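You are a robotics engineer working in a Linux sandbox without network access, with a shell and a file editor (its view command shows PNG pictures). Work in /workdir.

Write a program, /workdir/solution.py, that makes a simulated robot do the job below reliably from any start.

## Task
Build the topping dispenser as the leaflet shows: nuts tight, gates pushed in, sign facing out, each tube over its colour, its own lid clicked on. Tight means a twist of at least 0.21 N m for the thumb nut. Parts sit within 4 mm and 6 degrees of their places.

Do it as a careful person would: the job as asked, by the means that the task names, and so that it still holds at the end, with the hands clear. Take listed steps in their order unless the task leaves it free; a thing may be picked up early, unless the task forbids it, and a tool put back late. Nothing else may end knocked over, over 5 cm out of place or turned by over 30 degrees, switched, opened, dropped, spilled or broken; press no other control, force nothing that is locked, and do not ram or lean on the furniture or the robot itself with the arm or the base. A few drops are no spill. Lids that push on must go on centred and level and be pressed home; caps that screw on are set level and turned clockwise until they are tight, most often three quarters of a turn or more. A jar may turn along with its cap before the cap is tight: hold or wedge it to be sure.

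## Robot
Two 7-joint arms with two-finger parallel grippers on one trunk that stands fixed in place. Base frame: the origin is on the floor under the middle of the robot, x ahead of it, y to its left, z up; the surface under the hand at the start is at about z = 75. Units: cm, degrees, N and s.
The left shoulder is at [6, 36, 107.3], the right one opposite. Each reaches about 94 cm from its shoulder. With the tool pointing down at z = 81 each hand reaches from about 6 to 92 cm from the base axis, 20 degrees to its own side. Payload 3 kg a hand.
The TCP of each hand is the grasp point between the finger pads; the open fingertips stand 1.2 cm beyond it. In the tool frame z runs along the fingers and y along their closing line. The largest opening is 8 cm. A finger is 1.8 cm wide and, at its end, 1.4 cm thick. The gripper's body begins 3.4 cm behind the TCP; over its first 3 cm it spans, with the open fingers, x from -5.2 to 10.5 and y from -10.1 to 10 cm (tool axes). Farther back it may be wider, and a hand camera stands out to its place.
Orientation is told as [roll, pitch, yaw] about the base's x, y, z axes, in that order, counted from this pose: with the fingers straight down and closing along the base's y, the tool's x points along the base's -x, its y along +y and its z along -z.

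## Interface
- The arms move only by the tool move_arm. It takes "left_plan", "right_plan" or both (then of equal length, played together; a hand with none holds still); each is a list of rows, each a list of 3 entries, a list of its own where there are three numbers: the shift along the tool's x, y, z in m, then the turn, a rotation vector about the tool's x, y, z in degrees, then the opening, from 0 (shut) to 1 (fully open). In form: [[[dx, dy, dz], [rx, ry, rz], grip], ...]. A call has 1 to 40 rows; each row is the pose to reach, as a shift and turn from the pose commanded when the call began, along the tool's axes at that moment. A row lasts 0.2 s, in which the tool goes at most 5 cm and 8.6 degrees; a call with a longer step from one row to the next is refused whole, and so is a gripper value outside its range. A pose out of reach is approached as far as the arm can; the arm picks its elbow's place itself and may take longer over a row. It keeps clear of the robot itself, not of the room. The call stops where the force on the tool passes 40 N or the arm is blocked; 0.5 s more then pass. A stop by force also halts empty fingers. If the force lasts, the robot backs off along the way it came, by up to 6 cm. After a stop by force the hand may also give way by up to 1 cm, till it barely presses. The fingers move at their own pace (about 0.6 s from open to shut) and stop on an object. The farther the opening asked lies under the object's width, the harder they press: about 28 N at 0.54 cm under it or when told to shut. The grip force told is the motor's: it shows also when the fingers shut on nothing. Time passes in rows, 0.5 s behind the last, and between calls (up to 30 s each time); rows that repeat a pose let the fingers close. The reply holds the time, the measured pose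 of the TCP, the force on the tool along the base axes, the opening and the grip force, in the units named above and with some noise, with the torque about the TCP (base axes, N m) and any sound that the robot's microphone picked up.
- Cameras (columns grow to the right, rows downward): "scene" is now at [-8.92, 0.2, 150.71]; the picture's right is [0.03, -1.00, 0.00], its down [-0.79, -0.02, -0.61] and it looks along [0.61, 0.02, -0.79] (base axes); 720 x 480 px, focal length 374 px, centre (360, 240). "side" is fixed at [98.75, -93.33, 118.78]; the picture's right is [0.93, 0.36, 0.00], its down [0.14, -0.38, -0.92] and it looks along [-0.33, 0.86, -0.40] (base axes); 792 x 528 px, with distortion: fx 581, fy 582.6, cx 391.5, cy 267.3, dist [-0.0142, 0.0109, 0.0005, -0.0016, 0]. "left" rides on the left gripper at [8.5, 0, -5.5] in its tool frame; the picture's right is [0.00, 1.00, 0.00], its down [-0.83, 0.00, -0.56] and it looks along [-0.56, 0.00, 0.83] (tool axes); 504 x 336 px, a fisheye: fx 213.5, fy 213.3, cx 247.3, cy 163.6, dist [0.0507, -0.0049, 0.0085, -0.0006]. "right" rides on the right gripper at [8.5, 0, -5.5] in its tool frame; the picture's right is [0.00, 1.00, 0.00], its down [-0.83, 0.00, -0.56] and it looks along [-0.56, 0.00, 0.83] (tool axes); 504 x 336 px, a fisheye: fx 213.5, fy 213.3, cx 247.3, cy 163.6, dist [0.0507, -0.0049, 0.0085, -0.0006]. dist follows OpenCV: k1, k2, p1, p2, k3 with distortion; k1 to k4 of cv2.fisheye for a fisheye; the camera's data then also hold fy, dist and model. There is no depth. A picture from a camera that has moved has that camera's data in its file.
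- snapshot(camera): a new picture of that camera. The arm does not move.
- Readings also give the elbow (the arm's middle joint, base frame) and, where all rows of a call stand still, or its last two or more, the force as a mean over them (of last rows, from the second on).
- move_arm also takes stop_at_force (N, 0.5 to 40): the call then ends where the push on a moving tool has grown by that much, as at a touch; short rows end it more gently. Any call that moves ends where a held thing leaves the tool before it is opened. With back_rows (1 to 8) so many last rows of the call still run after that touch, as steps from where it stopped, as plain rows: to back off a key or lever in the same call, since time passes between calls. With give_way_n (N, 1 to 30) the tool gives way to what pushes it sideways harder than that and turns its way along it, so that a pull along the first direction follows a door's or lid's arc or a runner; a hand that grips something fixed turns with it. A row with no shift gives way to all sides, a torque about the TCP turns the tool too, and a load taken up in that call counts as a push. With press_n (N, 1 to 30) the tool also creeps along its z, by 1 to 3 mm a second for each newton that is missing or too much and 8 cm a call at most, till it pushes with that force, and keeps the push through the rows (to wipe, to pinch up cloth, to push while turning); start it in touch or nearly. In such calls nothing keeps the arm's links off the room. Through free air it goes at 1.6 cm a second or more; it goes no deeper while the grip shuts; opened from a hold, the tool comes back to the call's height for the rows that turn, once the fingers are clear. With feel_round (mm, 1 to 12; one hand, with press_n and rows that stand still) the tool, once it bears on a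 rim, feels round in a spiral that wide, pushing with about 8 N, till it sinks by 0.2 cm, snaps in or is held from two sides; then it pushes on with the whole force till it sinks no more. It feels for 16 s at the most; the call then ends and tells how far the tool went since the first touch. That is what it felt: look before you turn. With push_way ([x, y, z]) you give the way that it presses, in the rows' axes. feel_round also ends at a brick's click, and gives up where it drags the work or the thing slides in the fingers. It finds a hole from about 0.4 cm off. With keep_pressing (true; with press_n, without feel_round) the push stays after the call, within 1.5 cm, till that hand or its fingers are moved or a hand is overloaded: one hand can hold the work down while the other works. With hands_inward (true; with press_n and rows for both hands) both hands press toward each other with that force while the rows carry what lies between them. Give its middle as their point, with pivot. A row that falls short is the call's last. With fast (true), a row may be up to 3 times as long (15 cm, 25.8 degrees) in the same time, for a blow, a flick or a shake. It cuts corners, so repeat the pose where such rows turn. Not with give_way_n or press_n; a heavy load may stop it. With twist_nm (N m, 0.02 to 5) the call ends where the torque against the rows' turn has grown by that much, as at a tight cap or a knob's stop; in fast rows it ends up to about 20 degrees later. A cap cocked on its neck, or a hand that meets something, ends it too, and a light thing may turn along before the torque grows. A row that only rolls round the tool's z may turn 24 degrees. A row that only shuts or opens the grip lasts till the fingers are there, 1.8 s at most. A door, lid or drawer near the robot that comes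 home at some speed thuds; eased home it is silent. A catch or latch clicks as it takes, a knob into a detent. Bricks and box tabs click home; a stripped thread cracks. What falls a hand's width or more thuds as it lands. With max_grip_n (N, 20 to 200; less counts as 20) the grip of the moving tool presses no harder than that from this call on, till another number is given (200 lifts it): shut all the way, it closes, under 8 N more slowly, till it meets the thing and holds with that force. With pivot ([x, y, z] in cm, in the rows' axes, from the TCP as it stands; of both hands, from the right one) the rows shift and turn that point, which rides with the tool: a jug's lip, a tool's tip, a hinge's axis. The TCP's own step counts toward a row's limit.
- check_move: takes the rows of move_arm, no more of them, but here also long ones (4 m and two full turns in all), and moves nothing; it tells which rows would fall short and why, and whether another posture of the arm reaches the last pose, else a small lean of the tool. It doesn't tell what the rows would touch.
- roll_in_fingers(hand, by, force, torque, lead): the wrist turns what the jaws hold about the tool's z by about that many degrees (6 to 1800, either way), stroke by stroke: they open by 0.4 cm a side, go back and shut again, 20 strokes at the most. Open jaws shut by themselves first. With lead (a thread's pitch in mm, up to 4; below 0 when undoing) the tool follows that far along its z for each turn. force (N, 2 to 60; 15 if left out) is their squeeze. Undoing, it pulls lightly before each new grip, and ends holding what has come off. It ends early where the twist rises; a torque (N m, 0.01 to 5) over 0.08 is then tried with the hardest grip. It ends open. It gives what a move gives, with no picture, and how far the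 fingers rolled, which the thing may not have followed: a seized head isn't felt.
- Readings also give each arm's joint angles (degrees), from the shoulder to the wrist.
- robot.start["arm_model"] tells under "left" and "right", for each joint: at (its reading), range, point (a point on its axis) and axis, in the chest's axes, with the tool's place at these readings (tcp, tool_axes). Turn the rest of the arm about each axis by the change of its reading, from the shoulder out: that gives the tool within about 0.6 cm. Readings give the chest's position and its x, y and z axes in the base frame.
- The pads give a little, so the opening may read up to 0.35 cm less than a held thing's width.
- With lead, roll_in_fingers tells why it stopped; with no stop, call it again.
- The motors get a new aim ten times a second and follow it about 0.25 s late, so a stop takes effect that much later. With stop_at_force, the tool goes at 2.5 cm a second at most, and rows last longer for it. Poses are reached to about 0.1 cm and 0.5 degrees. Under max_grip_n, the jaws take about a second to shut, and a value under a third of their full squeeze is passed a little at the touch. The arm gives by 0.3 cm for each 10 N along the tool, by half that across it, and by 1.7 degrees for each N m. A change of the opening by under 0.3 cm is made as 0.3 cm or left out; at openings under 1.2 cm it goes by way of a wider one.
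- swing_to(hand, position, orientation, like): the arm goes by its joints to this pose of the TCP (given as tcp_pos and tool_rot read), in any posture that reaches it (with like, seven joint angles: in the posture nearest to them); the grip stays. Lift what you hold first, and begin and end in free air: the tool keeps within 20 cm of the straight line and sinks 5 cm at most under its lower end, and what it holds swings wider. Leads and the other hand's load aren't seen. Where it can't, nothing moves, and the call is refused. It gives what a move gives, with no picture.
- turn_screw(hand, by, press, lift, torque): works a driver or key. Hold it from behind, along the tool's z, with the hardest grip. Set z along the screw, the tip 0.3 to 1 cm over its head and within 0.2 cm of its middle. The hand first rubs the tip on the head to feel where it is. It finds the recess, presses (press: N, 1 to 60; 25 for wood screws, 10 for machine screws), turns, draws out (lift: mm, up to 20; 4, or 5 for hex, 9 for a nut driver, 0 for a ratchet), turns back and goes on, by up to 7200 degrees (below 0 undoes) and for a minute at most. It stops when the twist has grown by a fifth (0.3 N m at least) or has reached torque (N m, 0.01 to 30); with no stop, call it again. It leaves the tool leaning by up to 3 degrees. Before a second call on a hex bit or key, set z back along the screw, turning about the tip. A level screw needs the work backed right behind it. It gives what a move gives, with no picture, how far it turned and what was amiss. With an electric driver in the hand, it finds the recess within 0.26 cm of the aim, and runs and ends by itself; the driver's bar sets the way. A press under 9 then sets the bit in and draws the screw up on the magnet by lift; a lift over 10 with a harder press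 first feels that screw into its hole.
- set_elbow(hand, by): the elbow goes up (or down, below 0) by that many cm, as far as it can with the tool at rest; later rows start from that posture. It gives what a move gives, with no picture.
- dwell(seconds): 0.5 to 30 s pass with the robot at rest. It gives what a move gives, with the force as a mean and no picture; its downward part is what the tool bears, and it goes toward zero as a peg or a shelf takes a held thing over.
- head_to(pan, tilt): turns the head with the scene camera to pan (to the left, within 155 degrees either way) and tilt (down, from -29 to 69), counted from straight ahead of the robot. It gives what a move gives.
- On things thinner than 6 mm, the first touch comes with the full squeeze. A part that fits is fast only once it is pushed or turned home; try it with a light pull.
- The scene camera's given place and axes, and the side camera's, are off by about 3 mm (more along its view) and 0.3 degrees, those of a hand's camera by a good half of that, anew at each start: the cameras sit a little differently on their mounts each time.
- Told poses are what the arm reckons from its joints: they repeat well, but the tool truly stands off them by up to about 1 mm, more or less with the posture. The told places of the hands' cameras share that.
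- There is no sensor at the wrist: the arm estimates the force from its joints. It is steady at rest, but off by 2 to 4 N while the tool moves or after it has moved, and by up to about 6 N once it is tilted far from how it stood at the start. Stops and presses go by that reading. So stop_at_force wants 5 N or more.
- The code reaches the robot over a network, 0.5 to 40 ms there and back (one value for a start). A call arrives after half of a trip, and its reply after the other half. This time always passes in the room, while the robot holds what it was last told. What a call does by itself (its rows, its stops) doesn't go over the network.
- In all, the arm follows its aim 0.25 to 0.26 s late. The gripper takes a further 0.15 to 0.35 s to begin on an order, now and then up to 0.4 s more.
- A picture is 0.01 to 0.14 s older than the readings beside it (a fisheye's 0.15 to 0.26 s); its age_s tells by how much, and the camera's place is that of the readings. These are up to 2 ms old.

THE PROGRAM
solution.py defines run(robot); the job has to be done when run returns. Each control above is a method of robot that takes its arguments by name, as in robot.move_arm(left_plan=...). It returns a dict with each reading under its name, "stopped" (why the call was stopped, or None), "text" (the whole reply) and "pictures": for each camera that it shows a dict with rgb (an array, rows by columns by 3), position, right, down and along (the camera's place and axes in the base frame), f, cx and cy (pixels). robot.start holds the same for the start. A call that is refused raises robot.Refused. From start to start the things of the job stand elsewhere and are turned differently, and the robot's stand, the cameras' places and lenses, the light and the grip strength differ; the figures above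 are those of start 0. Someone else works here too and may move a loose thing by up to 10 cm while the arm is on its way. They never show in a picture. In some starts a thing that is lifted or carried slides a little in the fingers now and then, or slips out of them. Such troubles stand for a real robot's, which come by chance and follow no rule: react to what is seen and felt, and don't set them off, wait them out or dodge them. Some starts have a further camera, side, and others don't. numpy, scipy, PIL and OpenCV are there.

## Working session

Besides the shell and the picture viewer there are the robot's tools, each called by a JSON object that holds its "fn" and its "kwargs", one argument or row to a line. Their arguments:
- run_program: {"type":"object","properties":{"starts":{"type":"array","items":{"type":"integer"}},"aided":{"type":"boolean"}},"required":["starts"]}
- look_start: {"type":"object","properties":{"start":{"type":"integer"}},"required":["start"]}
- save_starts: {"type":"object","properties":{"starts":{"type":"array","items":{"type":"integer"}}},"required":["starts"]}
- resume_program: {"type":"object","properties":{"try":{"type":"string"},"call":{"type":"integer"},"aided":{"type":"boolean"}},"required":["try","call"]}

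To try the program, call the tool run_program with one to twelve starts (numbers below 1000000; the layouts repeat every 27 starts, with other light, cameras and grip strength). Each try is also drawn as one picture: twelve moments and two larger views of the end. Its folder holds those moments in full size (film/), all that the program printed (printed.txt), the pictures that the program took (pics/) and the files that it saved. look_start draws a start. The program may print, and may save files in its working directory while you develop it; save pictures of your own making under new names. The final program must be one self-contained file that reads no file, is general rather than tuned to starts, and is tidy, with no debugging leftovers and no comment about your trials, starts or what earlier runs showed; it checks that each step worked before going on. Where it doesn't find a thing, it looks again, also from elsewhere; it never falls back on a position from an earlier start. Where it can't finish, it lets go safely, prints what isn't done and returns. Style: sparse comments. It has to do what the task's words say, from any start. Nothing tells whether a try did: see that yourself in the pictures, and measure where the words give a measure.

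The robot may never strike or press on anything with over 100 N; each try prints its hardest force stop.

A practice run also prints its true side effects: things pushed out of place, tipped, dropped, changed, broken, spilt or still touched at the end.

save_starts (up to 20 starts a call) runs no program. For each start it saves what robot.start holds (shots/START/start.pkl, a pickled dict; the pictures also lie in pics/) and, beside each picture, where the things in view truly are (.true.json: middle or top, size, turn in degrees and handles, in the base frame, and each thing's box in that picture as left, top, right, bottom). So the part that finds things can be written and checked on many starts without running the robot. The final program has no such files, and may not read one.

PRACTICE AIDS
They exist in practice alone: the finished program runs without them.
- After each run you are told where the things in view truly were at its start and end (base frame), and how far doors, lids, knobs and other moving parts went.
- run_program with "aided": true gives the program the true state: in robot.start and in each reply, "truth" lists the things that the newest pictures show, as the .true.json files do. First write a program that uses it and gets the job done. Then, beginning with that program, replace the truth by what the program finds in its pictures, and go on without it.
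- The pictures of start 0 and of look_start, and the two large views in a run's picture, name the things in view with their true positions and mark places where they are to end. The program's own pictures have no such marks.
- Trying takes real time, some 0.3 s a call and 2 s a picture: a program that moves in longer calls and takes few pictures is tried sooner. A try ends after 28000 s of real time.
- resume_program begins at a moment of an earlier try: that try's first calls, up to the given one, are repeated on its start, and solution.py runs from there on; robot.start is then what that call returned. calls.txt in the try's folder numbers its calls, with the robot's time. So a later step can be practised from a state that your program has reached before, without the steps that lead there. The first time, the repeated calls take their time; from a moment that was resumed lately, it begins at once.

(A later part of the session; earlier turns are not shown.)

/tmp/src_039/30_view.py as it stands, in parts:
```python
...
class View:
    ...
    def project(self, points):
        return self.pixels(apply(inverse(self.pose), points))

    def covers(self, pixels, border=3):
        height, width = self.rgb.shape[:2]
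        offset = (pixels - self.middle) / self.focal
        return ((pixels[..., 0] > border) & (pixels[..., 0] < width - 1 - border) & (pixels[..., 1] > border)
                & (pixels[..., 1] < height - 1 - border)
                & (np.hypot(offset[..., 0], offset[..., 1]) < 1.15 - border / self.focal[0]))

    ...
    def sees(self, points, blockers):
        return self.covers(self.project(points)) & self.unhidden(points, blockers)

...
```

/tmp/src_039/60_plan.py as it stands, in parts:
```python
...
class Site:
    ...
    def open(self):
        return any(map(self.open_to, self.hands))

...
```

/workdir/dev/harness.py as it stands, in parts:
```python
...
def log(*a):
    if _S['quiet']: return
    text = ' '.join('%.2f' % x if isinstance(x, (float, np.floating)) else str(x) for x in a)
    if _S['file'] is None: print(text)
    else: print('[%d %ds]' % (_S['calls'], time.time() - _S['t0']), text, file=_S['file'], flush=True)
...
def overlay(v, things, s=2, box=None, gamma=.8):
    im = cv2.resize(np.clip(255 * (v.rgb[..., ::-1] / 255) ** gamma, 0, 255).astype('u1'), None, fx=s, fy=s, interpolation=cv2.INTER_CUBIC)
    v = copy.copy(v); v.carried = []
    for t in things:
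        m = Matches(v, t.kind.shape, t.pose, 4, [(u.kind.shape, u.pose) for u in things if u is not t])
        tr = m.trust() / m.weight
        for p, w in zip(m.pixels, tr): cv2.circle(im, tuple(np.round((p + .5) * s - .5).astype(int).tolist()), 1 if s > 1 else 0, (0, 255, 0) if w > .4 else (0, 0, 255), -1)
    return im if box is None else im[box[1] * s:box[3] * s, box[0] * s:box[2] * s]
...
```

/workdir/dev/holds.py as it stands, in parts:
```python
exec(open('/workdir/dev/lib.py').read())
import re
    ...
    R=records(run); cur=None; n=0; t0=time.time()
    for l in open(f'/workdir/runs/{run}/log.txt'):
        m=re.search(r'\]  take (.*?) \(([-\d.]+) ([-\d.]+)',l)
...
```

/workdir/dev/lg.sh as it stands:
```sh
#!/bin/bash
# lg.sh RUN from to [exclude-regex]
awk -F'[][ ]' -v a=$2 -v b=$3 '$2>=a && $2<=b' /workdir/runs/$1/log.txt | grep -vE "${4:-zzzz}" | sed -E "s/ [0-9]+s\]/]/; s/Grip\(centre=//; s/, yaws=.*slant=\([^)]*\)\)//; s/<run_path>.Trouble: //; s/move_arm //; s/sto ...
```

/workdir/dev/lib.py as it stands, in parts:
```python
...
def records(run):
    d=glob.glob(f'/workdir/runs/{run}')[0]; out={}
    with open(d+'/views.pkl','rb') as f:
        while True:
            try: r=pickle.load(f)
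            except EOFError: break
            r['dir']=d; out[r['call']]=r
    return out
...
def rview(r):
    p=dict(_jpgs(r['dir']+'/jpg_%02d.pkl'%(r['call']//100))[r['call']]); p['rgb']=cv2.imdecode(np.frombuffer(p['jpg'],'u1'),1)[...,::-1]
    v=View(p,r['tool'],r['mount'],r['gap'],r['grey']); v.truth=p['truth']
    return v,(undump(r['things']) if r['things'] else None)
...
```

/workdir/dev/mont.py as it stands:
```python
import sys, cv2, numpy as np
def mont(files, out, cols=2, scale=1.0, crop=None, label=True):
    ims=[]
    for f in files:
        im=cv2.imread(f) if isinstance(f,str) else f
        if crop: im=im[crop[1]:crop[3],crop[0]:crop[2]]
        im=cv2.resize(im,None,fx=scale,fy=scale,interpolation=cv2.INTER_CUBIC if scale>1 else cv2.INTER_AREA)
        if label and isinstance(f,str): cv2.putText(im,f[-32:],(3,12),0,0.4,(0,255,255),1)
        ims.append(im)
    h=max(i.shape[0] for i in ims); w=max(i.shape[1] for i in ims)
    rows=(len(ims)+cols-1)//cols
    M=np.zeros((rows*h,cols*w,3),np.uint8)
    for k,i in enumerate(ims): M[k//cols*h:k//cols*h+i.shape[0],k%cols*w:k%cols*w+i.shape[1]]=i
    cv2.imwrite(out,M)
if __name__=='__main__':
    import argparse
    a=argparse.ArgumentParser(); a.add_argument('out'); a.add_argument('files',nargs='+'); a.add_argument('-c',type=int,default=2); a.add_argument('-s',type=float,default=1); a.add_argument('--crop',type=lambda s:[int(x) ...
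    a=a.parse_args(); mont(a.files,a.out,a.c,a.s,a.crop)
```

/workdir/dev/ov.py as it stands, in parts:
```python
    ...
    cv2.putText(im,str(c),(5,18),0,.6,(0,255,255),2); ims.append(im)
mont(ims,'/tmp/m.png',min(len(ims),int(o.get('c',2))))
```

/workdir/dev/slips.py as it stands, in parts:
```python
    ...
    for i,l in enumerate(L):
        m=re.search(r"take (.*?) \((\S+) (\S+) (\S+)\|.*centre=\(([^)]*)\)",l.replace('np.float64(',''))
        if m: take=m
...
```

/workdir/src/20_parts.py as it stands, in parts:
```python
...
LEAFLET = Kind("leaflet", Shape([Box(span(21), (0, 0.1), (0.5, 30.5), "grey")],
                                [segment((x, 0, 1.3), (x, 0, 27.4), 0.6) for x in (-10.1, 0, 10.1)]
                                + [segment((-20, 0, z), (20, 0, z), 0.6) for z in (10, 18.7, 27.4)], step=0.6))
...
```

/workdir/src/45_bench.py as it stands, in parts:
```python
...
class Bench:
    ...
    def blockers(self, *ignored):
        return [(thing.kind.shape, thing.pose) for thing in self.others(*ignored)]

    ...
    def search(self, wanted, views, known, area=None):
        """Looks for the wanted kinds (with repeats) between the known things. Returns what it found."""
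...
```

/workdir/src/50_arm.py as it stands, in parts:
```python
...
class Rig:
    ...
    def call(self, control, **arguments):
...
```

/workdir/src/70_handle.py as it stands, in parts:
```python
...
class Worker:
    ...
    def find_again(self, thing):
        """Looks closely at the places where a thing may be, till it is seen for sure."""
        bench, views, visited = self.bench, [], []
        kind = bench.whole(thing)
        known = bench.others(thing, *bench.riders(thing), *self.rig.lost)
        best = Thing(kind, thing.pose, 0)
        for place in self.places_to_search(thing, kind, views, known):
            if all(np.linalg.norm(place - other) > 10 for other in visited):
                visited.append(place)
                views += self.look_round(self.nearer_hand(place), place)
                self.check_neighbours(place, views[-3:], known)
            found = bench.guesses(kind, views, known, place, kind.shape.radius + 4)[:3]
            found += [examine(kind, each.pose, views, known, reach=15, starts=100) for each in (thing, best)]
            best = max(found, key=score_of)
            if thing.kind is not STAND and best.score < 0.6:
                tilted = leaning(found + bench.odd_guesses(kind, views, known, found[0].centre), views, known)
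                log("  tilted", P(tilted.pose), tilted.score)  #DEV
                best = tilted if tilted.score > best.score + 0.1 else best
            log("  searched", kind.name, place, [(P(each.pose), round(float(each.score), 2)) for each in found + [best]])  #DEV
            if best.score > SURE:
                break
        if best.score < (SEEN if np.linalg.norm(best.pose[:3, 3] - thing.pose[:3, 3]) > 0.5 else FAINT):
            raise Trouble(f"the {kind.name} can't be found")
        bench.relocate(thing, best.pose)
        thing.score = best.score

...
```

```bash
cd /workdir && cat src/30_view.py
```

```text
# ---------------------------------------------------------------- pictures and edge fitting

PLAN_FOCAL, PLAN_HALF = 170, 290
COLOURS = ("grey", "black", "filled", "orange", "wood", *FLAVOURS)
FILLINGS = {"black": 1, "pink": 1, "green": 1, "wood": 0.5}  # a tube's wall mirrors what it stands on


def ramp(value, zero, one):
    return np.clip((value - zero) / (one - zero), 0, 1)


def likeness(colour, tone):
    """How well tones (logarithms of RGB over the table's grey) match a named colour."""
    red, green, blue = tone[..., 0], tone[..., 1], tone[..., 2]
    redness, yellowness, light = red - green, (red + green) / 2 - blue, (red + green + blue) / 3
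    hue, chroma = np.degrees(np.arctan2(yellowness, redness)), np.hypot(redness, yellowness)
    if colour == "grey":
        return ramp(chroma, 0.34, 0.22) * ramp(light, -1.1, -0.6)
    if colour == "black":
        return ramp(chroma, 0.3, 0.18) * ramp(light, -0.15, -0.55)
    if colour == "filled":
        return np.max([share * likeness(name, tone) for name, share in FILLINGS.items()], axis=0)
    low, high, least = {"pink": (-25, 20, 0.25), "brown": (25, 65, 0.12), "orange": (40, 75, 0.65),
                        "wood": (55, 88, 0.28), "green": (98, 170, 0.25)}[colour]
    match = ramp(hue, low - 10, low) * ramp(hue, high + 10, high) * ramp(chroma, 0.55 * least, least)
    if colour == "orange":
        return match * ramp(redness, 0.25, 0.36)
    return match * ramp(light, -0.1, -0.45) if colour == "brown" else match


def fingertip_edges():
    """The sharp edges of the open hand's black pads, in the tool frame."""
    ends = [((0.88, 4.15, 1.0), (0.88, 4.7, 1.0)), ((0.88, 4.917, 0.9), (0.88, 4.933, -0.35)),
            ((0.6, 4.771, -0.55), (-0.7, 4.765, -0.55)), ((-0.88, 4.1, -0.48), (-0.88, 4.6, -0.48))]
    return np.vstack([segment(*np.array(pair) * (1, side, 1), 0.1) for side in SIDES for pair in ends])


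PADS = Shape([], [fingertip_edges()], step=0.2)


@lru_cache(maxsize=None)
def hand_outline(gap):
    solids = [Box(span(2.6), span(10.3), (-10, -3.2))]
    for side in SIDES:
        solids += [Box(span(1.1), (side * (gap / 2 - 0.1), side * (gap / 2 + 1.6)), (-1, 1.35)),
                   Box(span(1.3), (side * gap / 2, side * (gap / 2 + 2.6)), (-3.4, -0.3))]
    return Shape(solids)


class View:
    """A picture from a hand's fisheye camera."""

    def __init__(self, picture, tool, mount, gap, grey=None):
        self.tool, self.pose, self.hand = tool, tool @ mount, hand_outline(round(gap, 1))
        self.focal = np.array([picture["f"], picture["fy"]], np.float32)
        self.middle = np.array([picture["cx"], picture["cy"]], np.float32)
        self.lens = np.array([*picture["dist"][::-1], 1], np.float32)
        self.rgb = cv2.GaussianBlur(np.asarray(picture["rgb"], np.float32), (0, 0), 0.6)
        self.grey = np.median(self.rgb[:200, 80:-80], axis=(0, 1)) if grey is None else grey
        self.carried = []

    def in_tool_frame(self):
        view = copy.copy(self)
        view.tool, view.pose, view.carried = np.eye(4), inverse(self.tool) @ self.pose, []
        return view

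    def remount(self, correction):
        self.pose = self.pose @ correction
        vars(self).pop("plan", None)

    @property
    def eye(self):
        return self.pose[:3, 3]

    def pixels(self, local):
        off_axis = np.hypot(local[..., 0], local[..., 1]) + 1e-6
        angle = np.minimum(np.arctan2(off_axis, local[..., 2]), 1.6)
        scale = angle * np.polyval(self.lens, angle * angle) / off_axis
        return local[..., :2] * scale[..., None] * self.focal + self.middle

    def project(self, points):
        return self.pixels(apply(inverse(self.pose), points))

    def covers(self, pixels, border=3):
        height, width = self.rgb.shape[:2]
        offset = (pixels - self.middle) / self.focal
        return ((pixels[..., 0] > border) & (pixels[..., 0] < width - 1 - border) & (pixels[..., 1] > border)
                & (pixels[..., 1] < height - 1 - border)
                & (np.hypot(offset[..., 0], offset[..., 1]) < 1.15 - border / self.focal[0]))

    def unhidden(self, points, blockers):
        keep = np.ones(len(points), bool)
        for shape, pose in [(self.hand, self.tool), *self.carried, *blockers]:
            way, offset = points - self.eye, apply(pose, shape.centre) - self.eye
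            nearest = way * np.clip(way @ offset / (way ** 2).sum(1), 0, 1)[:, None]
            close = keep & (np.linalg.norm(nearest - offset, axis=1) < shape.radius)
            if close.any():
                keep[close] = ~shape.hides(apply(inverse(pose), points[close]), apply(inverse(pose), self.eye))
        return keep

    def sees(self, points, blockers):
        return self.covers(self.project(points)) & self.unhidden(points, blockers)

    def tones(self, pixels):
        rgb = cv2.remap(self.rgb, pixels.astype(np.float32), None, cv2.INTER_LINEAR)
        return np.log((rgb + 12) / (self.grey + 12))

    def plan_mask(self, things):
        mask = np.ones((2 * PLAN_HALF, 2 * PLAN_HALF), np.uint8)
        for thing in things:
            for corners in thing.kind.shape.hulls:
                rays = apply(thing.pose, corners) - self.eye
                pixels = rays[:, 1::-1] / np.maximum(-rays[:, 2:], 1) * PLAN_FOCAL + PLAN_HALF
                cv2.fillConvexPoly(mask, cv2.convexHull(np.round(pixels).astype(np.int32)), 0)
        return cv2.erode(mask, None, iterations=2)

    @cached_property
    def plan(self):
        """The picture's colours and edges as if the camera had looked straight down, weighted by steepness."""
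        marks = (np.arange(2 * PLAN_HALF, dtype=np.float32) - PLAN_HALF) / PLAN_FOCAL
        rays = np.stack(np.broadcast_arrays(marks[:, None], marks, np.float32(-1)), -1)
        pixels = self.pixels(rays @ self.pose[:3, :3].astype(np.float32))
        few = rays[2::4, 2::4]
        hidden = ~self.unhidden(self.eye + 30 * few.reshape(-1, 3), [])
        hidden = cv2.dilate(hidden.reshape(few.shape[:2]).astype(np.uint8), None).repeat(4, 0).repeat(4, 1)
        weight, tones = (self.covers(pixels) & (hidden == 0)) / (rays ** 2).sum(-1) ** 2, self.tones(pixels)
        layers = {colour: (likeness(colour, tones) * weight * 255 + 0.5).astype(np.uint8) for colour in COLOURS}
        along_x, along_y = [cv2.Scharr(tones, -1, k, 1 - k) / 32 for k in (0, 1)]
        doubled = np.dstack([(along_y ** 2 - along_x ** 2).mean(2), (-2 * along_x * along_y).mean(2)])
        doubled *= (255 * weight / (np.linalg.norm(doubled, axis=2) + 0.02 ** 2))[..., None]
        return dict(layers, weight=(255 * weight + 0.5).astype(np.uint8), edges=np.round(doubled).astype(np.int16))


class Matches:
    """The image edges that lie near the visible edges of a shape."""

    def __init__(self, view, shape, pose, reach, blockers=()):
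        edges = PADS.lines[0] if shape is PADS else shape.outline(apply(inverse(pose), view.eye))
        points = apply(pose, edges[:, :3])
        pixels = view.project(points)
        along = view.project(apply(pose, edges[:, :3] + 0.02 * edges[:, 3:6])) - pixels
        length = np.linalg.norm(along, axis=1) + 1e-9
        keep = view.covers(pixels, reach + 2)
        keep &= length > 0.3 * 0.02 * view.focal[0] / np.linalg.norm(points - view.eye, axis=1)
        if shape is not PADS:
            keep[keep] = view.unhidden(points[keep], blockers)
        self.view, self.edges, self.pixels = view, edges[keep], pixels[keep]
        along = along[keep] / length[keep, None]
        self.normals = along[:, ::-1] * [1, -1]
        self.weight = np.minimum(1, length[keep] / 0.02 * shape.step / 4)
        self.offsets = self.gains = self.merits = np.zeros((0, 2 + reach // 3))
        if keep.any():
            self._scan(along, reach)

    def _scan(self, along, reach):
        steps = np.arange(-reach - 1, reach + 1.01, 0.5)
        grid = self.pixels[:, None] + steps[:, None] * self.normals[:, None]
        profile = np.mean([cv2.remap(self.view.rgb, (grid + side * along[:, None]).astype(np.float32), None,
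                                     cv2.INTER_CUBIC) for side in (-1.2, 0, 1.2)], axis=0)
        slope = np.sqrt(((profile[:, 2:] - profile[:, :-2]) ** 2).mean(2))
        left, mid, right = slope[:, :-2], slope[:, 1:-1], slope[:, 2:]
        peak = (mid > left) & (mid >= right)
        offsets = steps[2:-2] + np.where(peak, 0.25 * (left - right) / (left - 2 * mid + right - 1e-9), 0)
        power = np.where(peak, mid / (1.5 + 0.015 * profile[:, 2:-2].mean(2)), 0) ** 2
        gains = self.weight[:, None] * power / (power + 1 + 0.1 * cv2.dilate(power, np.ones((1, 13), np.uint8)))
        strongest = np.argsort(-power, axis=1)[:, :self.offsets.shape[1]]
        self.offsets, self.gains, self.merits = [np.take_along_axis(values, strongest, 1)
                                                 for values in (offsets, gains, gains * (power / 25) ** 0.3)]

    def across(self, pixels):
        return ((pixels - self.pixels) * self.normals).sum(1)

    def trust(self, moved=0.0, width=1.0):
        return (self.gains * np.exp(-0.5 * ((self.offsets.T - moved).T / width) ** 2)).max(1)


def settle(matches, moved, sigma, prior, widths, starts=1, scatter=1.0):
    """Robust least squares, from some starts, for the change that puts model edges on image edges.

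    moved(change) gives the edge points' movements across their edges, one array for each Matches.
    """
    free = np.flatnonzero(sigma)
    base = np.concatenate(moved(0 * sigma))
    jacobian = np.column_stack([(np.concatenate(moved(0.01 * sigma * np.eye(len(sigma))[k])) - base) / 0.01
                                for k in free])
    offsets = np.concatenate([match.offsets for match in matches]) - base[:, None]
    merits = 0.5 * np.concatenate([match.merits for match in matches])
    if starts > 1 and len(base) > 300:
        jacobian, offsets, merits = [thinned(rows, 300) for rows in (jacobian, offsets, merits * len(base) / 300)]
    centre, rows = prior[free] / sigma[free], np.arange(len(offsets))
    changes = np.random.default_rng(0).normal(0, scatter, (starts, len(free))) * np.linspace(0, 1, starts)[:, None] ** 0.5
    for width in np.repeat(widths, 3):
        misses = (offsets / width).astype(np.float32) - (changes @ jacobian.T / width).astype(np.float32)[..., None]
        pulls = merits.astype(np.float32) * np.exp(-0.5 * np.minimum(misses ** 2, 50))
        trust, target = pulls.max(2), offsets[rows, pulls.argmax(2)]
        scores = trust.sum(1) - (changes - centre) ** 2 @ np.full(len(free), 0.5)
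        weighted = trust[:, None] * jacobian.T
        changes = np.linalg.solve(weighted @ jacobian + np.eye(len(free)),
                                  weighted @ target[..., None] + centre[:, None])[..., 0]
    change = 0 * sigma
    change[free] = changes[scores.argmax()] * sigma[free]
    return change


def agreement(matches, width=1.0):
    return sum(match.trust(width=width).sum() for match in matches) / (sum(match.weight.sum() for match in matches) + 3)


def fit(shape, guess, views, sigma, blockers=(), reach=6, about=(0, 0, 0), starts=1, own_axes=False):
    """Refines a pose by its edges, turning it about one of its points. Also gives the share of the edges found."""
    pose = guess = guess @ shift(*about)
    back, axes = inverse(shift(*about)), np.kron(np.eye(2), guess[:3, :3] if own_axes else np.eye(3))
    rounds = (reach, [3, 2, 1.2][:2 + (starts > 1)], starts, 1), (6, [1.8, 1.2, 0.9], 1 + starts // 6, 0.2), (4, [1, 0.7], 1, 0)
    for search, *options in rounds:
        matches = [Matches(view, shape, pose @ back, search, blockers) for view in views]

        def moved(change):
            return [match.across(match.view.project(apply(nudged(pose, axes @ change) @ back, match.edges[:, :3])))
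                    for match in matches]

        pose = nudged(pose, axes @ settle(matches, moved, np.array(sigma, float), difference(pose, guess) @ axes, *options))
    return pose @ back, agreement([Matches(view, shape, pose @ back, 4, blockers) for view in views])


def align_with_fingertips(views):
    """Shifts the camera of some open-handed views so that the fingertips appear where they are."""
    matches = [Matches(view.in_tool_frame(), PADS, np.eye(4), 16) for view in views]

    def trust(error):
        return sum(match.trust(match.across(match.view.project(match.edges[:, :3] + error)), 1.2).sum()
                   for match in matches)

    marks = spread(-0.6, 0.6, 0.06)
    error = np.array(max(itertools.product((-0.2, 0, 0.2), marks, marks), key=trust))
    for view in views:
        view.remount(shift(*-error @ matches[0].view.pose[:3, :3]))


def calibrate(cameras, things):
    """Corrects cameras, each a list of open-handed views, so that they agree on the things and the fingertips."""
    sigma = np.array([[0.1, 0.1, 0.15, 0.2, 0.2, 0.2]] * len(cameras) + [[0.2, 0.2, 0, 0, 0, 1]] * len(things))
    for widths in ([2.5, 1.8], [1.4, 1], [0.8]):
        sightings = []
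        for c, views in enumerate(cameras):
            sightings += [(c, c, Matches(view, PADS, view.tool, 5)) for view in views[:6]]
            for t, thing in enumerate(things, len(cameras)):
                blockers = [(other.kind.shape, other.pose) for other in things if other is not thing]
                sightings += [(c, t, Matches(view, thing.kind.shape, thing.pose, 5, blockers)) for view in views
                              if np.linalg.norm(view.eye - thing.centre) < 50 and tilt_of(thing.pose) < 1
                              and thing.kind.shape.radius < 19]

        def moved(change):
            changes, result = change.reshape(-1, 6), []
            for c, t, match in sightings:
                pixels = match.pixels
                if changes[[c, t]].any():
                    place = match.view.tool if t == c else nudged(things[t - len(cameras)].pose, changes[t])
                    camera = match.view.pose @ nudged(np.eye(4), changes[c])
                    pixels = match.view.pixels(apply(inverse(camera) @ place, match.edges[:, :3]))
                result.append(match.across(pixels))
            return result

        best = settle([match for _, _, match in sightings], moved, sigma.ravel(), 0 * sigma.ravel(), widths)
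        for views, change in zip(cameras, best.reshape(-1, 6)):
            for view in views:
                view.remount(nudged(np.eye(4), change))
        for thing, change in zip(things, best.reshape(-1, 6)[len(cameras):]):
            thing.pose = nudged(thing.pose, change)
```

```bash
cd /workdir && cat > dev/sl.py <<'E'
import sys,re
# sl.py RUN from to : short log of searches, takes and troubles
run,a,b=sys.argv[1],int(sys.argv[2]),int(sys.argv[3]); extra=sys.argv[4:] 
for l in open(f'/workdir/runs/{run}/log.txt'):
    m=re.match(r'\[(\d+) \d+s\] *(.*)',l)
    if not m or not a<=int(m[1])<=b: continue
    t=m[2].replace('np.float64','')
    if t.startswith('searched'):
        p=re.findall(r"\('(\([^']*\))', ([\d.]+)\)",t); t='srch '+re.sub(r' +',' ',re.search(r'\[[^\]]*\]',t)[0])+' -> %s %s'%p[-1]
    elif t.startswith('take'):
        t=re.sub(r'Grip\(centre=(\(.*?\)), width=\(?([\d.]{1,4})[\d]*\)?,.*rough=(\w+), slant=(\(.*?\))\) ',lambda m:('MK' if m[4]!='(0, 0, 0)' else m[1])+' w'+m[2]+' ',t)[:120]
    elif not t.startswith(('DROP','TROUBLE','GAVEUP','seated',*extra)): continue
    print(m[1],re.sub(r' +',' ',t)[:130])
E
for x in "1 190 460" "3 200 345"; do set -- $x; echo "== $1"; python dev/sl.py 040_start$1 $2 $3; done
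```

```text
== 1
190 DROP cup 2 (78.25 -0.07 77.08|110.3 t0.1)
191 TROUBLE the cup has slipped
209 srch [70.35 2.47 76.58] -> (62.31 7.16 79.45|69.9 t90.0) 0.4
218 srch [ 77.02 -17.82 76.58] -> (77.04 -17.95 75.00|0.0 t0.0) 0.67
218 TROUBLE there is no way to take the cup
235 srch [ 77.04 -17.95 76.58] -> (77.05 -17.95 75.00|0.0 t0.0) 0.68
235 TROUBLE there is no way to take the cup
252 srch [ 77.05 -17.95 76.58] -> (76.99 -17.96 75.00|0.0 t0.0) 0.69
252 TROUBLE there is no way to take the cup
252 GAVEUP there is no way to take the cup
253 take cup (90.61 -18.98 75.00|0.1 t0.0) right (0, 0, 2.95) w4.9 lean 30 6.03
265 DROP cup 0 (90.55 -18.51 77.38|44.7 t0.2)
266 TROUBLE the cup has slipped
287 srch [86.92 -9.68 76.59] -> (90.49 -19.08 74.90|-86.0 t3.2) 0.6
287 take cup (90.49 -19.08 74.90|-86.0 t3.2) right (0, 0, 2.95) w4.9 lean 27 5.81
306 take cup (74.29 -3.76 75.00|-0.0 t0.0) right (0, 0, 2.95) w4.9 lean 0 1.03
330 seated [ 0.06 0.12 -0.08 0.7 -0.73 -0. ] 0.65
330 take cup (62.63 0.15 79.05|-109.9 t90.0) left MK w3.36 lean 10 2.38
342 srch [61.02 1.69 79.05] -> (58.76 0.81 79.75|-0.0 t180.0) 0.47
342 take cup (58.76 0.81 79.75|-0.0 t180.0) right MK w4.98 lean 30 10.10
356 srch [59.16 1.32 78.17] -> (58.40 1.77 79.75|0.0 t180.0) 0.45
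356 take cup (58.40 1.77 79.75|0.0 t180.0) right MK w4.96 lean 30 10.48
368 srch [59.05 1.25 78.17] -> (58.46 1.78 79.75|-0.0 t180.0) 0.46
368 take cup (58.46 1.78 79.75|-0.0 t180.0) right MK w4.96 lean 30 10.40
380 TROUBLE the fingers didn't shut well on the cup
396 srch [58.49 1.63 78.17] -> (58.34 1.84 79.75|-0.0 t180.0) 0.45
396 take cup (58.34 1.84 79.75|-0.0 t180.0) left MK w4.96 lean 30 9.95
407 TROUBLE the fingers didn't shut well on the cup
430 srch [58.56 0.93 78.17] -> (58.48 0.74 79.75|-0.0 t180.0) 0.43
430 take cup (58.48 0.74 79.75|-0.0 t180.0) right MK w4.98 lean 30 15.40
443 srch [58.92 1.39 78.17] -> (58.43 1.83 79.75|-0.0 t180.0) 0.45
443 take cup (58.43 1.83 79.75|-0.0 t180.0) left MK w4.96 lean 38 11.10
453 TROUBLE the fingers didn't shut well on the cup
== 3
200 DROP cup 3 (52.12 -7.80 80.77|112.2 t0.2)
201 TROUBLE the cup has slipped
217 srch [56.83 0.26 77.97] -> (60.82 3.41 78.57|-5.1 t81.2) 0.51
217 take cup (33.86 -19.11 75.00|0.0 t0.0) right (0, 0, 2.95) w4.9 lean 10 3.09
230 TROUBLE the cup has slipped
247 srch [ 33.81 -19.14 76.58] -> (33.57 -19.10 75.00|0.0 t0.0) 0.71
247 take cup (33.57 -19.10 75.00|0.0 t0.0) right (0, 0, 2.95) w4.9 lean 10 3.16
258 DROP cup 4 (38.45 -14.11 87.00|38.9 t0.1)
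259 TROUBLE the cup has slipped
277 srch [45.89 -6.68 77.57] -> (50.17 -12.82 75.78|8.3 t18.0) 0.75
277 take cup (50.17 -12.82 75.78|8.3 t18.0) left (0, 0, 2.95) w4.9 lean 3 1.65
302 seated [ 0.1 0.09 0.04 0.8 -0.79 -0. ] 0.70
302 take cup (60.82 3.41 78.57|-5.1 t81.2) right MK w5.64 lean 0 13.05
319 TROUBLE something is in the way under the cup
336 take cup (78.79 -4.12 77.45|0.0 t90.0) right (0, 0, 3.25) w4.9 lean 52 11.86
```

```bash
cd /workdir && cat > dev/mv.py <<'E'
exec(open('/workdir/dev/lib.py').read())
# mv.py run:call[:x,y,z] ... [r=70] [o=1] [c=3]: crops round a point from the best view near a call
o=dict(a.split('=') for a in sys.argv if '=' in a); ims=[]; cache={}
for a in [a for a in sys.argv[1:] if '=' not in a]:
    run,c,p=a.split(':'); run=run if '_' in run else '040_start'+run; R=cache.setdefault(run,None) or records(run); cache[run]=R
    p=np.array([*map(float,p.split(',')),77][:3]); lo,hi=(map(int,c.split('-')) if '-' in c else (int(c),)*2); best=[]
    for k in [k for k in R if lo<=k<=hi] or [min(R,key=lambda k:abs(k-lo))]:
        v,b=rview(R[k]); best.append((v.sees(p[None]+[[0,0,3]],b.blockers(*[t for t in b.things if t.kind is not LEAFLET]))[0]*v.covers(v.project(p),30)/np.linalg.norm(v.eye-p),k,v,b))
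    for _,k,v,b in sorted(best,key=lambda e:-e[0])[:int(o.get('n',1))]:
        r=int(o.get('r',80)); x,y=np.clip(v.project(p),r,[504-r,336-r]).astype(int)
        im=overlay(v,[t for t in b.things if np.linalg.norm(t.centre-p)<25] if 'o' in o else [],int(o.get('s',2)),(x-r,y-r,x+r,y+r),.8)
        cv2.putText(im,'%s:%d'%(run[9:],k),(5,18),0,.6,(0,0,255),2); ims.append(im)
mont(ims,'/tmp/m.png',min(len(ims),int(o.get('c',4))))
E
python dev/mv.py 1:200-209:72,0 1:210-235:77,-18 1:331-342:60,1 3:210-217:60,3 3:303-310:60,3 3:320-336:78,-4 3:337-400:78,-4 3:270-277:37,-16 n=1; python dev/sl.py 040_start3 336 420 relay
```

```text
336 take cup (78.79 -4.12 77.45|0.0 t90.0) right (0, 0, 3.25) w4.9 lean 52 11.86
348 srch [79.52 -4.69 77.45] -> (79.41 -4.17 75.00|0.0 t0.0) 0.68
348 take cup (79.41 -4.17 75.00|0.0 t0.0) right (0, 0, 2.95) w4.9 lean 10 1.25
368 take cup (78.04 -4.12 75.00|0.0 t0.0) right (0, 0, 3.25) w4.9 lean 10 2.41
390 seated [ 0.18 0.13 -0.09 0.93 -0.92 -0. ] 0.64
390 take bridge (50.15 8.45 75.00|83.1 t0.0) left (0, 0, 2.6) w5.54 lean 10 3.46
418 seated [ 0.02 -0.08 -0.11 0.15 -0.15 0.24] 0.64
418 take thumb nut (77.83 30.53 75.00|0.0 t0.0) left (0, 0, 1.95) w2.95 lean 0 1.00
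```

View /tmp/m.png

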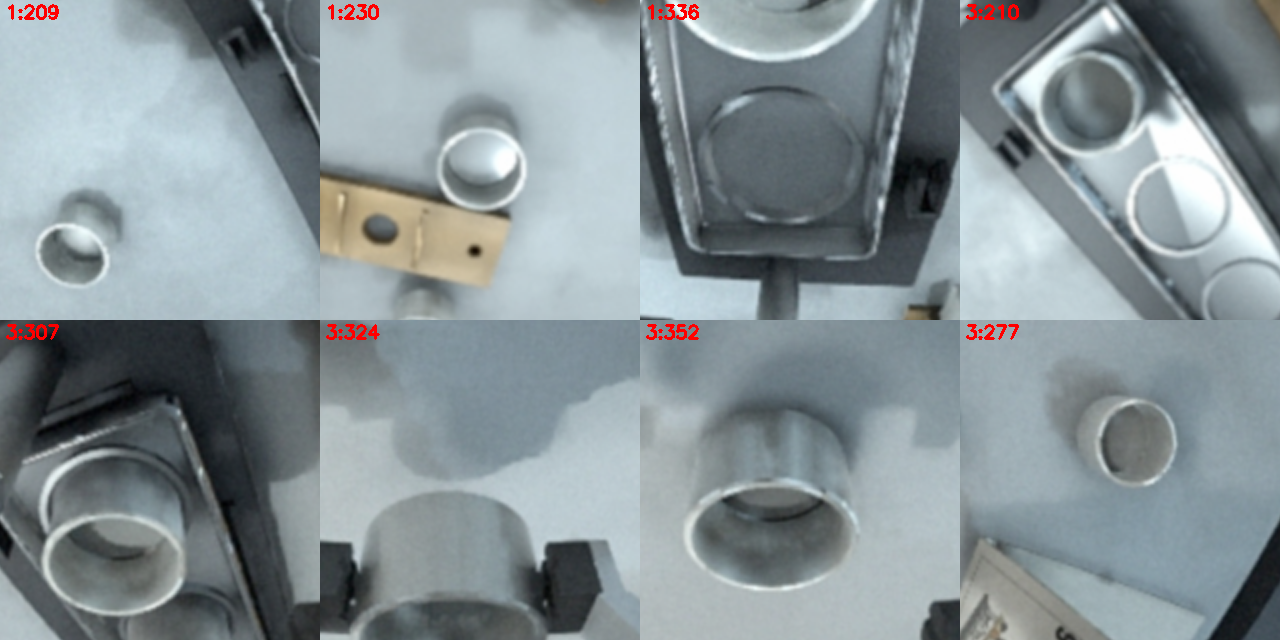

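```bash
cd /workdir && for x in "6 124 430" "8 162 345" "14 157 345" "19 156 320" "26 124 245"; do set -- $x; echo "== $1"; python dev/sl.py 040_start$1 $2 $3 | grep -v slipped; done
```

```text
== 6
124 DROP cup 10 (59.16 -1.73 88.12|77.4 t0.0)
144 srch [61.18 -0.83 77.97] -> (53.66 0.84 78.91|76.3 t147.5) 0.69
144 take cup (39.55 -21.64 75.00|0.0 t0.0) right (0, 0, 3.25) w4.9 lean 10 1.31
155 DROP cup 8 (60.19 -5.06 90.50|78.8 t0.0)
176 srch [61.21 -0.66 77.97] -> (61.77 -1.98 79.75|-0.0 t180.0) 0.4
183 srch [62.82 12.89 78.17] -> (63.10 13.20 79.75|-0.0 t180.0) 0.42
183 take cup (79.76 -7.59 75.00|0.0 t0.0) right (0, 0, 2.95) w4.9 lean 0 1.65
197 DROP cup 5 (61.32 -0.76 82.63|79.4 t0.0)
217 srch [61.27 -0.74 77.97] -> (62.61 -2.20 77.81|6.8 t19.3) 0.71
217 take cup (62.61 -2.20 77.81|6.8 t19.3) right (0, 0, 3.25) w4.9 lean 18 2.08
240 seated [ 0.09 0.08 -0.04 1.01 -0.28 -0. ] 0.66
240 take cup (53.70 0.87 78.91|74.4 t147.5) right MK w4.99 lean 10 7.91
258 take cup (73.38 -15.76 77.45|0.2 t90.0) right (0, 0, 2.95) w4.9 lean 30 12.76
275 take cup (75.38 -9.76 75.00|0.0 t0.0) right (0, 0, 2.95) w4.9 lean 0 0.90
301 seated [-0. -0.16 0.03 -1.4 -0.56 -0. ] 0.47
301 take cup (62.80 12.86 79.75|-0.0 t180.0) left MK w4.88 lean 38 10.26
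311 srch [62.42 12.68 78.17] -> (64.00 14.87 79.75|0.0 t180.0) 0.42
311 take cup (64.00 14.87 79.75|0.0 t180.0) left MK w4.88 lean 38 9.52
321 TROUBLE the fingers didn't shut well on the cup
341 srch [63.89 14.44 78.17] -> (64.10 15.03 79.75|0.1 t180.0) 0.45
341 take cup (64.10 15.03 79.75|0.1 t180.0) left MK w4.98 lean 20 11.86
349 srch [64.26 14.59 78.17] -> (64.13 15.03 79.75|0.1 t180.0) 0.44
349 take cup (64.13 15.03 79.75|0.1 t180.0) left MK w4.98 lean 20 11.88
357 srch [64.27 14.48 78.17] -> (64.42 14.99 79.75|0.1 t180.0) 0.42
357 take cup (64.42 14.99 79.75|0.1 t180.0) left MK w4.98 lean 20 12.07
361 take cup (63.72 13.81 79.75|0.1 t180.0) left MK w4.98 lean 20 11.67
373 TROUBLE the fingers didn't shut well on the cup
391 srch [63.56 13.74 78.17] -> (64.05 14.96 79.75|0.0 t180.0) 0.44
391 take cup (64.05 14.96 79.75|0.0 t180.0) right MK w4.97 lean 38 10.98
405 TROUBLE the fingers didn't shut well on the cup
421 srch [63.86 14.64 78.17] -> (64.39 15.04 79.75|0.0 t180.0) 0.41
428 srch [39.06 27.87 77.08] -> (38.60 28.66 78.15|0.0 t180.0) 0.51
428 TROUBLE there is no way to take the cup
== 8
162 DROP cup 4 (60.98 6.65 82.63|90.5 t0.0)
180 srch [60.94 6.7 77.98] -> (61.67 6.34 76.40|90.9 t0.2) 0.46
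180 take cup (61.67 6.34 76.40|90.9 t0.2) left (0, 0, 2.95) w4.9 lean 0 1.58
188 srch [61.98 6.8 77.98] -> (61.92 6.54 76.40|90.9 t0.2) 0.46
188 take cup (61.92 6.54 76.40|90.9 t0.2) left (0, 0, 2.95) w4.9 lean 0 0.61
210 seated [ 0.59 -0.33 0.31 -3.29 -5.29 0.01] 0.55
217 seated [ 0.57 -0.33 0.27 -3.06 -5.64 -0. ] 0.73
217 TROUBLE the cup isn't in its place
232 srch [61.19 6.5 78.58] -> (61.45 6.35 77.00|90.1 t0.0) 0.53
232 take cup (61.45 6.35 77.00|90.1 t0.0) left (0, 0, 2.95) w4.9 lean 0 0.39
242 srch [61.96 6.1 78.58] -> (61.48 6.38 77.00|90.0 t0.0) 0.54
242 take cup (61.48 6.38 77.00|90.0 t0.0) left (0, 0, 2.95) w4.9 lean 0 0.41
263 seated [ 0.04 -0.02 -0.01 -1.23 -0.46 -0. ] 0.64
263 take cup (33.73 -13.43 75.00|0.0 t0.0) right (0, 0, 3.25) w4.9 lean 38 10.51
277 DROP cup 0 (35.42 -14.18 78.26|14.8 t0.3)
299 srch [ 45.03 -19.68 77.78] -> (53.24 -25.78 77.19|69.2 t49.4) 0.34
306 srch [ 33.72 -13.37 76.58] -> (33.73 -13.36 75.00|0.0 t0.0) 0.68
306 take cup (33.73 -13.36 75.00|0.0 t0.0) right (0, 0, 3.25) w4.9 lean 38 10.60
324 take cup (75.04 1.89 75.00|0.0 t0.0) left (0, 0, 2.95) w4.9 lean 0 1.13
== 14
157 DROP cup 3 (53.09 -4.12 83.38|74.4 t0.0)
177 srch [61.34 -1.99 78.36] -> (61.29 -2.94 79.75|-0.0 t180.0) 0.39
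183 srch [38.61 -5.86 77.95] -> (39.12 -1.82 78.65|-0.0 t180.0) 0.52
183 take cup (50.99 -43.55 75.00|0.0 t0.0) right (0, 0, 3.25) w4.9 lean 10 1.20
194 DROP cup 8 (73.08 -23.69 80.77|62.3 t0.2)
214 srch [ 69.41 -13.43 76.59] -> (62.40 -4.32 80.41|24.6 t144.1) 0.48
214 take cup (47.67 -32.55 75.00|0.0 t0.0) right (0, 0, 3.25) w4.9 lean 10 1.82
229 DROP cup 3 (46.80 -23.43 80.76|-2.7 t0.2)
249 srch [ 47.29 -17.63 76.58] -> (46.65 -23.77 75.00|0.0 t0.0) 0.76
249 take cup (46.65 -23.77 75.00|0.0 t0.0) right (0, 0, 3.25) w4.9 lean 10 1.81
271 seated [ 0.04 -0.1 -0.04 0.16 -0.08 0. ] 0.63
271 take cup (62.40 -4.32 80.41|24.6 t144.1) right MK w5.16 lean 20 7.34
288 take cup (79.15 8.23 77.44|-53.9 t90.0) left (0, 0, 2.95) w4.9 lean 6 10.88
297 srch [80.42 9.16 77.44] -> (83.66 13.61 75.00|0.0 t0.0) 0.67
297 take cup (83.66 13.61 75.00|0.0 t0.0) left (0, 0, 2.95) w4.9 lean 10 1.24
314 take cup (78.40 11.23 75.00|0.0 t0.0) left (0, 0, 2.95) w4.9 lean 0 0.57
343 seated [-0.01 -0.03 -0.08 -1.2 -0.73 -0. ] 0.64
343 TROUBLE there is no way to take the cup
== 19
156 DROP cup 7 (58.84 -9.39 85.05|64.0 t0.1)
176 srch [60.2 -1.37 87.96] -> (60.02 1.58 80.15|0.0 t180.0) 0.44
176 take cup (45.57 -22.69 75.00|0.0 t0.0) right (0, 0, 3.25) w4.9 lean 10 1.66
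199 seated [ 0.12 -0.02 0.02 -0.57 -0.21 -0. ] 0.65
199 take cup (41.44 -14.00 75.00|0.0 t0.0) right (0, 0, 2.95) w4.9 lean 15 3.04
211 DROP cup 7 (49.76 -4.30 84.50|149.1 t0.1)
231 srch [53.14 -0.32 77.77] -> (48.72 -5.18 76.20|0.0 t0.0) 0.71
231 take cup (48.72 -5.18 76.20|0.0 t0.0) left (0, 0, 2.95) w4.9 lean 10 1.05
256 seated [ 0.09 -0.05 0.01 -0.78 -0.32 -0. ] 0.70
256 take cup (59.73 1.70 80.15|0.0 t180.0) left MK w4.98 lean 30 11.30
266 srch [59.43 1.2 78.58] -> (59.69 1.84 80.15|0.0 t180.0) 0.43
266 take cup (59.69 1.84 80.15|0.0 t180.0) left MK w4.98 lean 30 11.00
274 srch [59.57 1.18 78.58] -> (60.02 2.09 80.15|0.0 t180.0) 0.43
274 take cup (60.02 2.09 80.15|0.0 t180.0) left MK w4.98 lean 30 9.06
276 take cup (61.11 2.82 80.15|0.0 t180.0) left MK w4.98 lean 38 8.71
284 srch [61.11 2.82 78.58] -> (61.13 2.83 80.15|0.0 t180.0) 0.71
284 take cup (61.13 2.83 80.15|0.0 t180.0) left MK w4.98 lean 38 8.71
292 srch [61.13 2.83 78.58] -> (61.11 2.82 80.15|0.0 t180.0) 0.71
292 take cup (61.11 2.82 80.15|0.0 t180.0) left MK w4.98 lean 38 8.71
300 srch [61.11 2.82 78.58] -> (61.12 2.84 80.15|0.0 t180.0) 0.73
300 take cup (61.12 2.84 80.15|0.0 t180.0) left MK w4.98 lean 38 8.71
308 srch [61.12 2.84 78.58] -> (61.11 2.83 80.15|0.0 t180.0) 0.72
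308 take cup (61.11 2.83 80.15|0.0 t180.0) left MK w4.98 lean 38 8.71
316 srch [61.11 2.83 78.58] -> (61.12 2.83 80.15|0.0 t180.0) 0.73
316 TROUBLE the cup can't be made out
== 26
124 DROP cup 5 (46.14 -17.90 80.76|66.6 t0.1)
141 srch [ 54.24 -12.45 76.59] -> (62.94 -10.57 77.20|-21.2 t32.8) 0.49
141 take cup (56.49 -4.37 76.01|-87.8 t27.7) right (0, 0, 3.25) w4.9 lean 8 2.72
163 seated [ 0.16 0.09 -0.1 -0.17 -0.88 0. ] 0.63
163 take cup (49.12 4.46 75.00|-0.0 t0.0) left (0, 0, 2.95) w4.9 lean 15 2.76
178 DROP cup 10 (59.68 -2.89 82.64|75.4 t0.1)
198 srch [62.85 -2.83 78.34] -> (55.00 -2.87 77.43|-91.6 t89.5) 0.66
198 take cup (63.55 -9.74 77.20|-28.3 t32.8) right (0.9, 0, 3.25) w4.9 lean 7 9.24
208 srch [63.1 -9.95 78.53] -> (64.25 -9.09 77.20|-28.9 t32.8) 0.47
208 take cup (64.25 -9.09 77.20|-28.9 t32.8) right (0, 0, 3.25) w4.9 lean 5 6.24
218 srch [63.14 -9.92 78.53] -> (64.08 -9.36 77.20|-33.1 t32.8) 0.5
218 take cup (64.08 -9.36 77.20|-33.1 t32.8) right (0, 0, 3.25) w4.9 lean 8 7.93
228 srch [ 63.04 -10.11 78.53] -> (64.18 -9.53 77.20|-37.6 t32.8) 0.51
228 take cup (64.18 -9.53 77.20|-37.6 t32.8) right (0, 0, 3.25) w4.9 lean 11 8.66
242 TROUBLE something is in the way under the cup
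```

```bash
cd /workdir && python dev/mv.py 8:170-180:61,6 8:208-210:61,6 8:340-362:60,6 14:178-183:39,-2 19:284-292:61,3 26:198-208:63,-10 26:235-242:63,-10 26:135-141:50,-15 n=1; python dev/sl.py 040_start8 324 444 short felt pushed gripped;  dev/lg.sh 040_start8 345 362 | tail -20
```

```text
324 take cup (75.04 1.89 75.00|0.0 t0.0) left (0, 0, 2.95) w4.9 lean 0 1.13
338 gripped 4.85 16.7 [-0.2 2.5 1.8] [ 0.02 -0.03 -0.01 -0.14 -0.04 -0.28]
347 short -0.03
350 seated [ 0.05 0.14 0.17 1.29 -0.58 -0. ] 0.58
350 take bridge (49.72 7.65 75.00|86.5 t0.0) left (0, 0, 2.6) w5.54 lean 10 3.57
360 TROUBLE a move was stopped: stopped in row 1 (left hand): the force on the tool passed its limit at 40 N (the readings are from af
372 take bridge (49.65 7.58 75.00|86.5 t0.0) left (0, 0, 2.6) w5.54 lean 10 3.60
381 gripped 5.66 35.9 [0.2 1.8 2.1] [ 0.01 0.01 -0.01 -0.2 0.01 -0. ]
383 TROUBLE the bridge has slipped
401 srch [56.77 6.98 79.67] -> (53.44 6.95 75.00|90.0 t0.0) 0.62
401 take bridge (53.44 6.95 75.00|90.0 t0.0) left (0, 0, 2.46) w5.54 lean 0 3.40
407 TROUBLE a move was stopped: stopped in row 1 (left hand): the force on the tool passed its limit at 40 N (the readings are from af
420 take bridge (53.52 6.72 75.00|90.0 t0.0) left (0, 0, 2.46) w5.54 lean 0 3.40
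426 TROUBLE a move was stopped: stopped in row 1 (left hand): the force on the tool passed its limit at 61 N (the readings are from af
438 take bridge (53.48 6.29 75.00|89.7 t0.0) left (0, 0, 2.46) w5.54 lean 0 3.40
444 TROUBLE a move was stopped: stopped in row 1 (left hand): the force on the tool passed its limit at 46 N (the readings are from af
444 GAVEUP a move was stopped: stopped in row 1 (left hand): the force on the tool passed its limit at 46 N (the readings are from aft
[345] {max_grip_n: 200, stop: 12} left [61.13, 14.05, 81.25] F [-1.5, 0.8, 2.8] gap 4.82 
[347] {stop: 7} left [61.26, 13.98, 79.91] F [-1.4, 2.0, 4.8] gap 4.82 stopped in row 9 (left hand): the force on the tool changed by as much as was asked; the commanded 
[347] short -0.03
[350] seated [ 0.05 0.14 0.17 1.29 -0.58 -0. ] 0.58
[350] STEP 6 bridge
[350] take bridge (49.72 7.65 75.00|86.5 t0.0) left (0, 0, 2.6), width=5.54 lean 10 3.57
[354] refit bridge (49.67 7.62 75.00|86.4 t0.0) [-0.04 -0.03 0. 0. 0. -0.09] 0.53
[356] refit bridge (49.65 7.58 75.00|86.5 t0.0) [-0.02 -0.04 0. 0. 0. 0.1 ] 0.52
[359] {stop: 6} left [49.68, 7.54, 77.65] F [-1.3, 0.6, 3.9] gap 6.20 
[360] {} left [49.67, 7.55, 77.61] F [-0.5, 0.9, 3.1] gap 6.19 stops so far: 1, the hardest at 40 N | stopped in row 1 (left hand): the force on the tool passed its limit
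[360] TROUBLE a move was stopped: stopped in row 1 (left hand): the force on the tool passed its limit at 40 N (the readings are from after the stop); the commanded pose 
[361] {max_grip_n: 200} left [49.67, 7.55, 77.61] F [-0.6, 1.1, 2.9] gap 6.20 stops so far: 1, the hardest at 40 N
```

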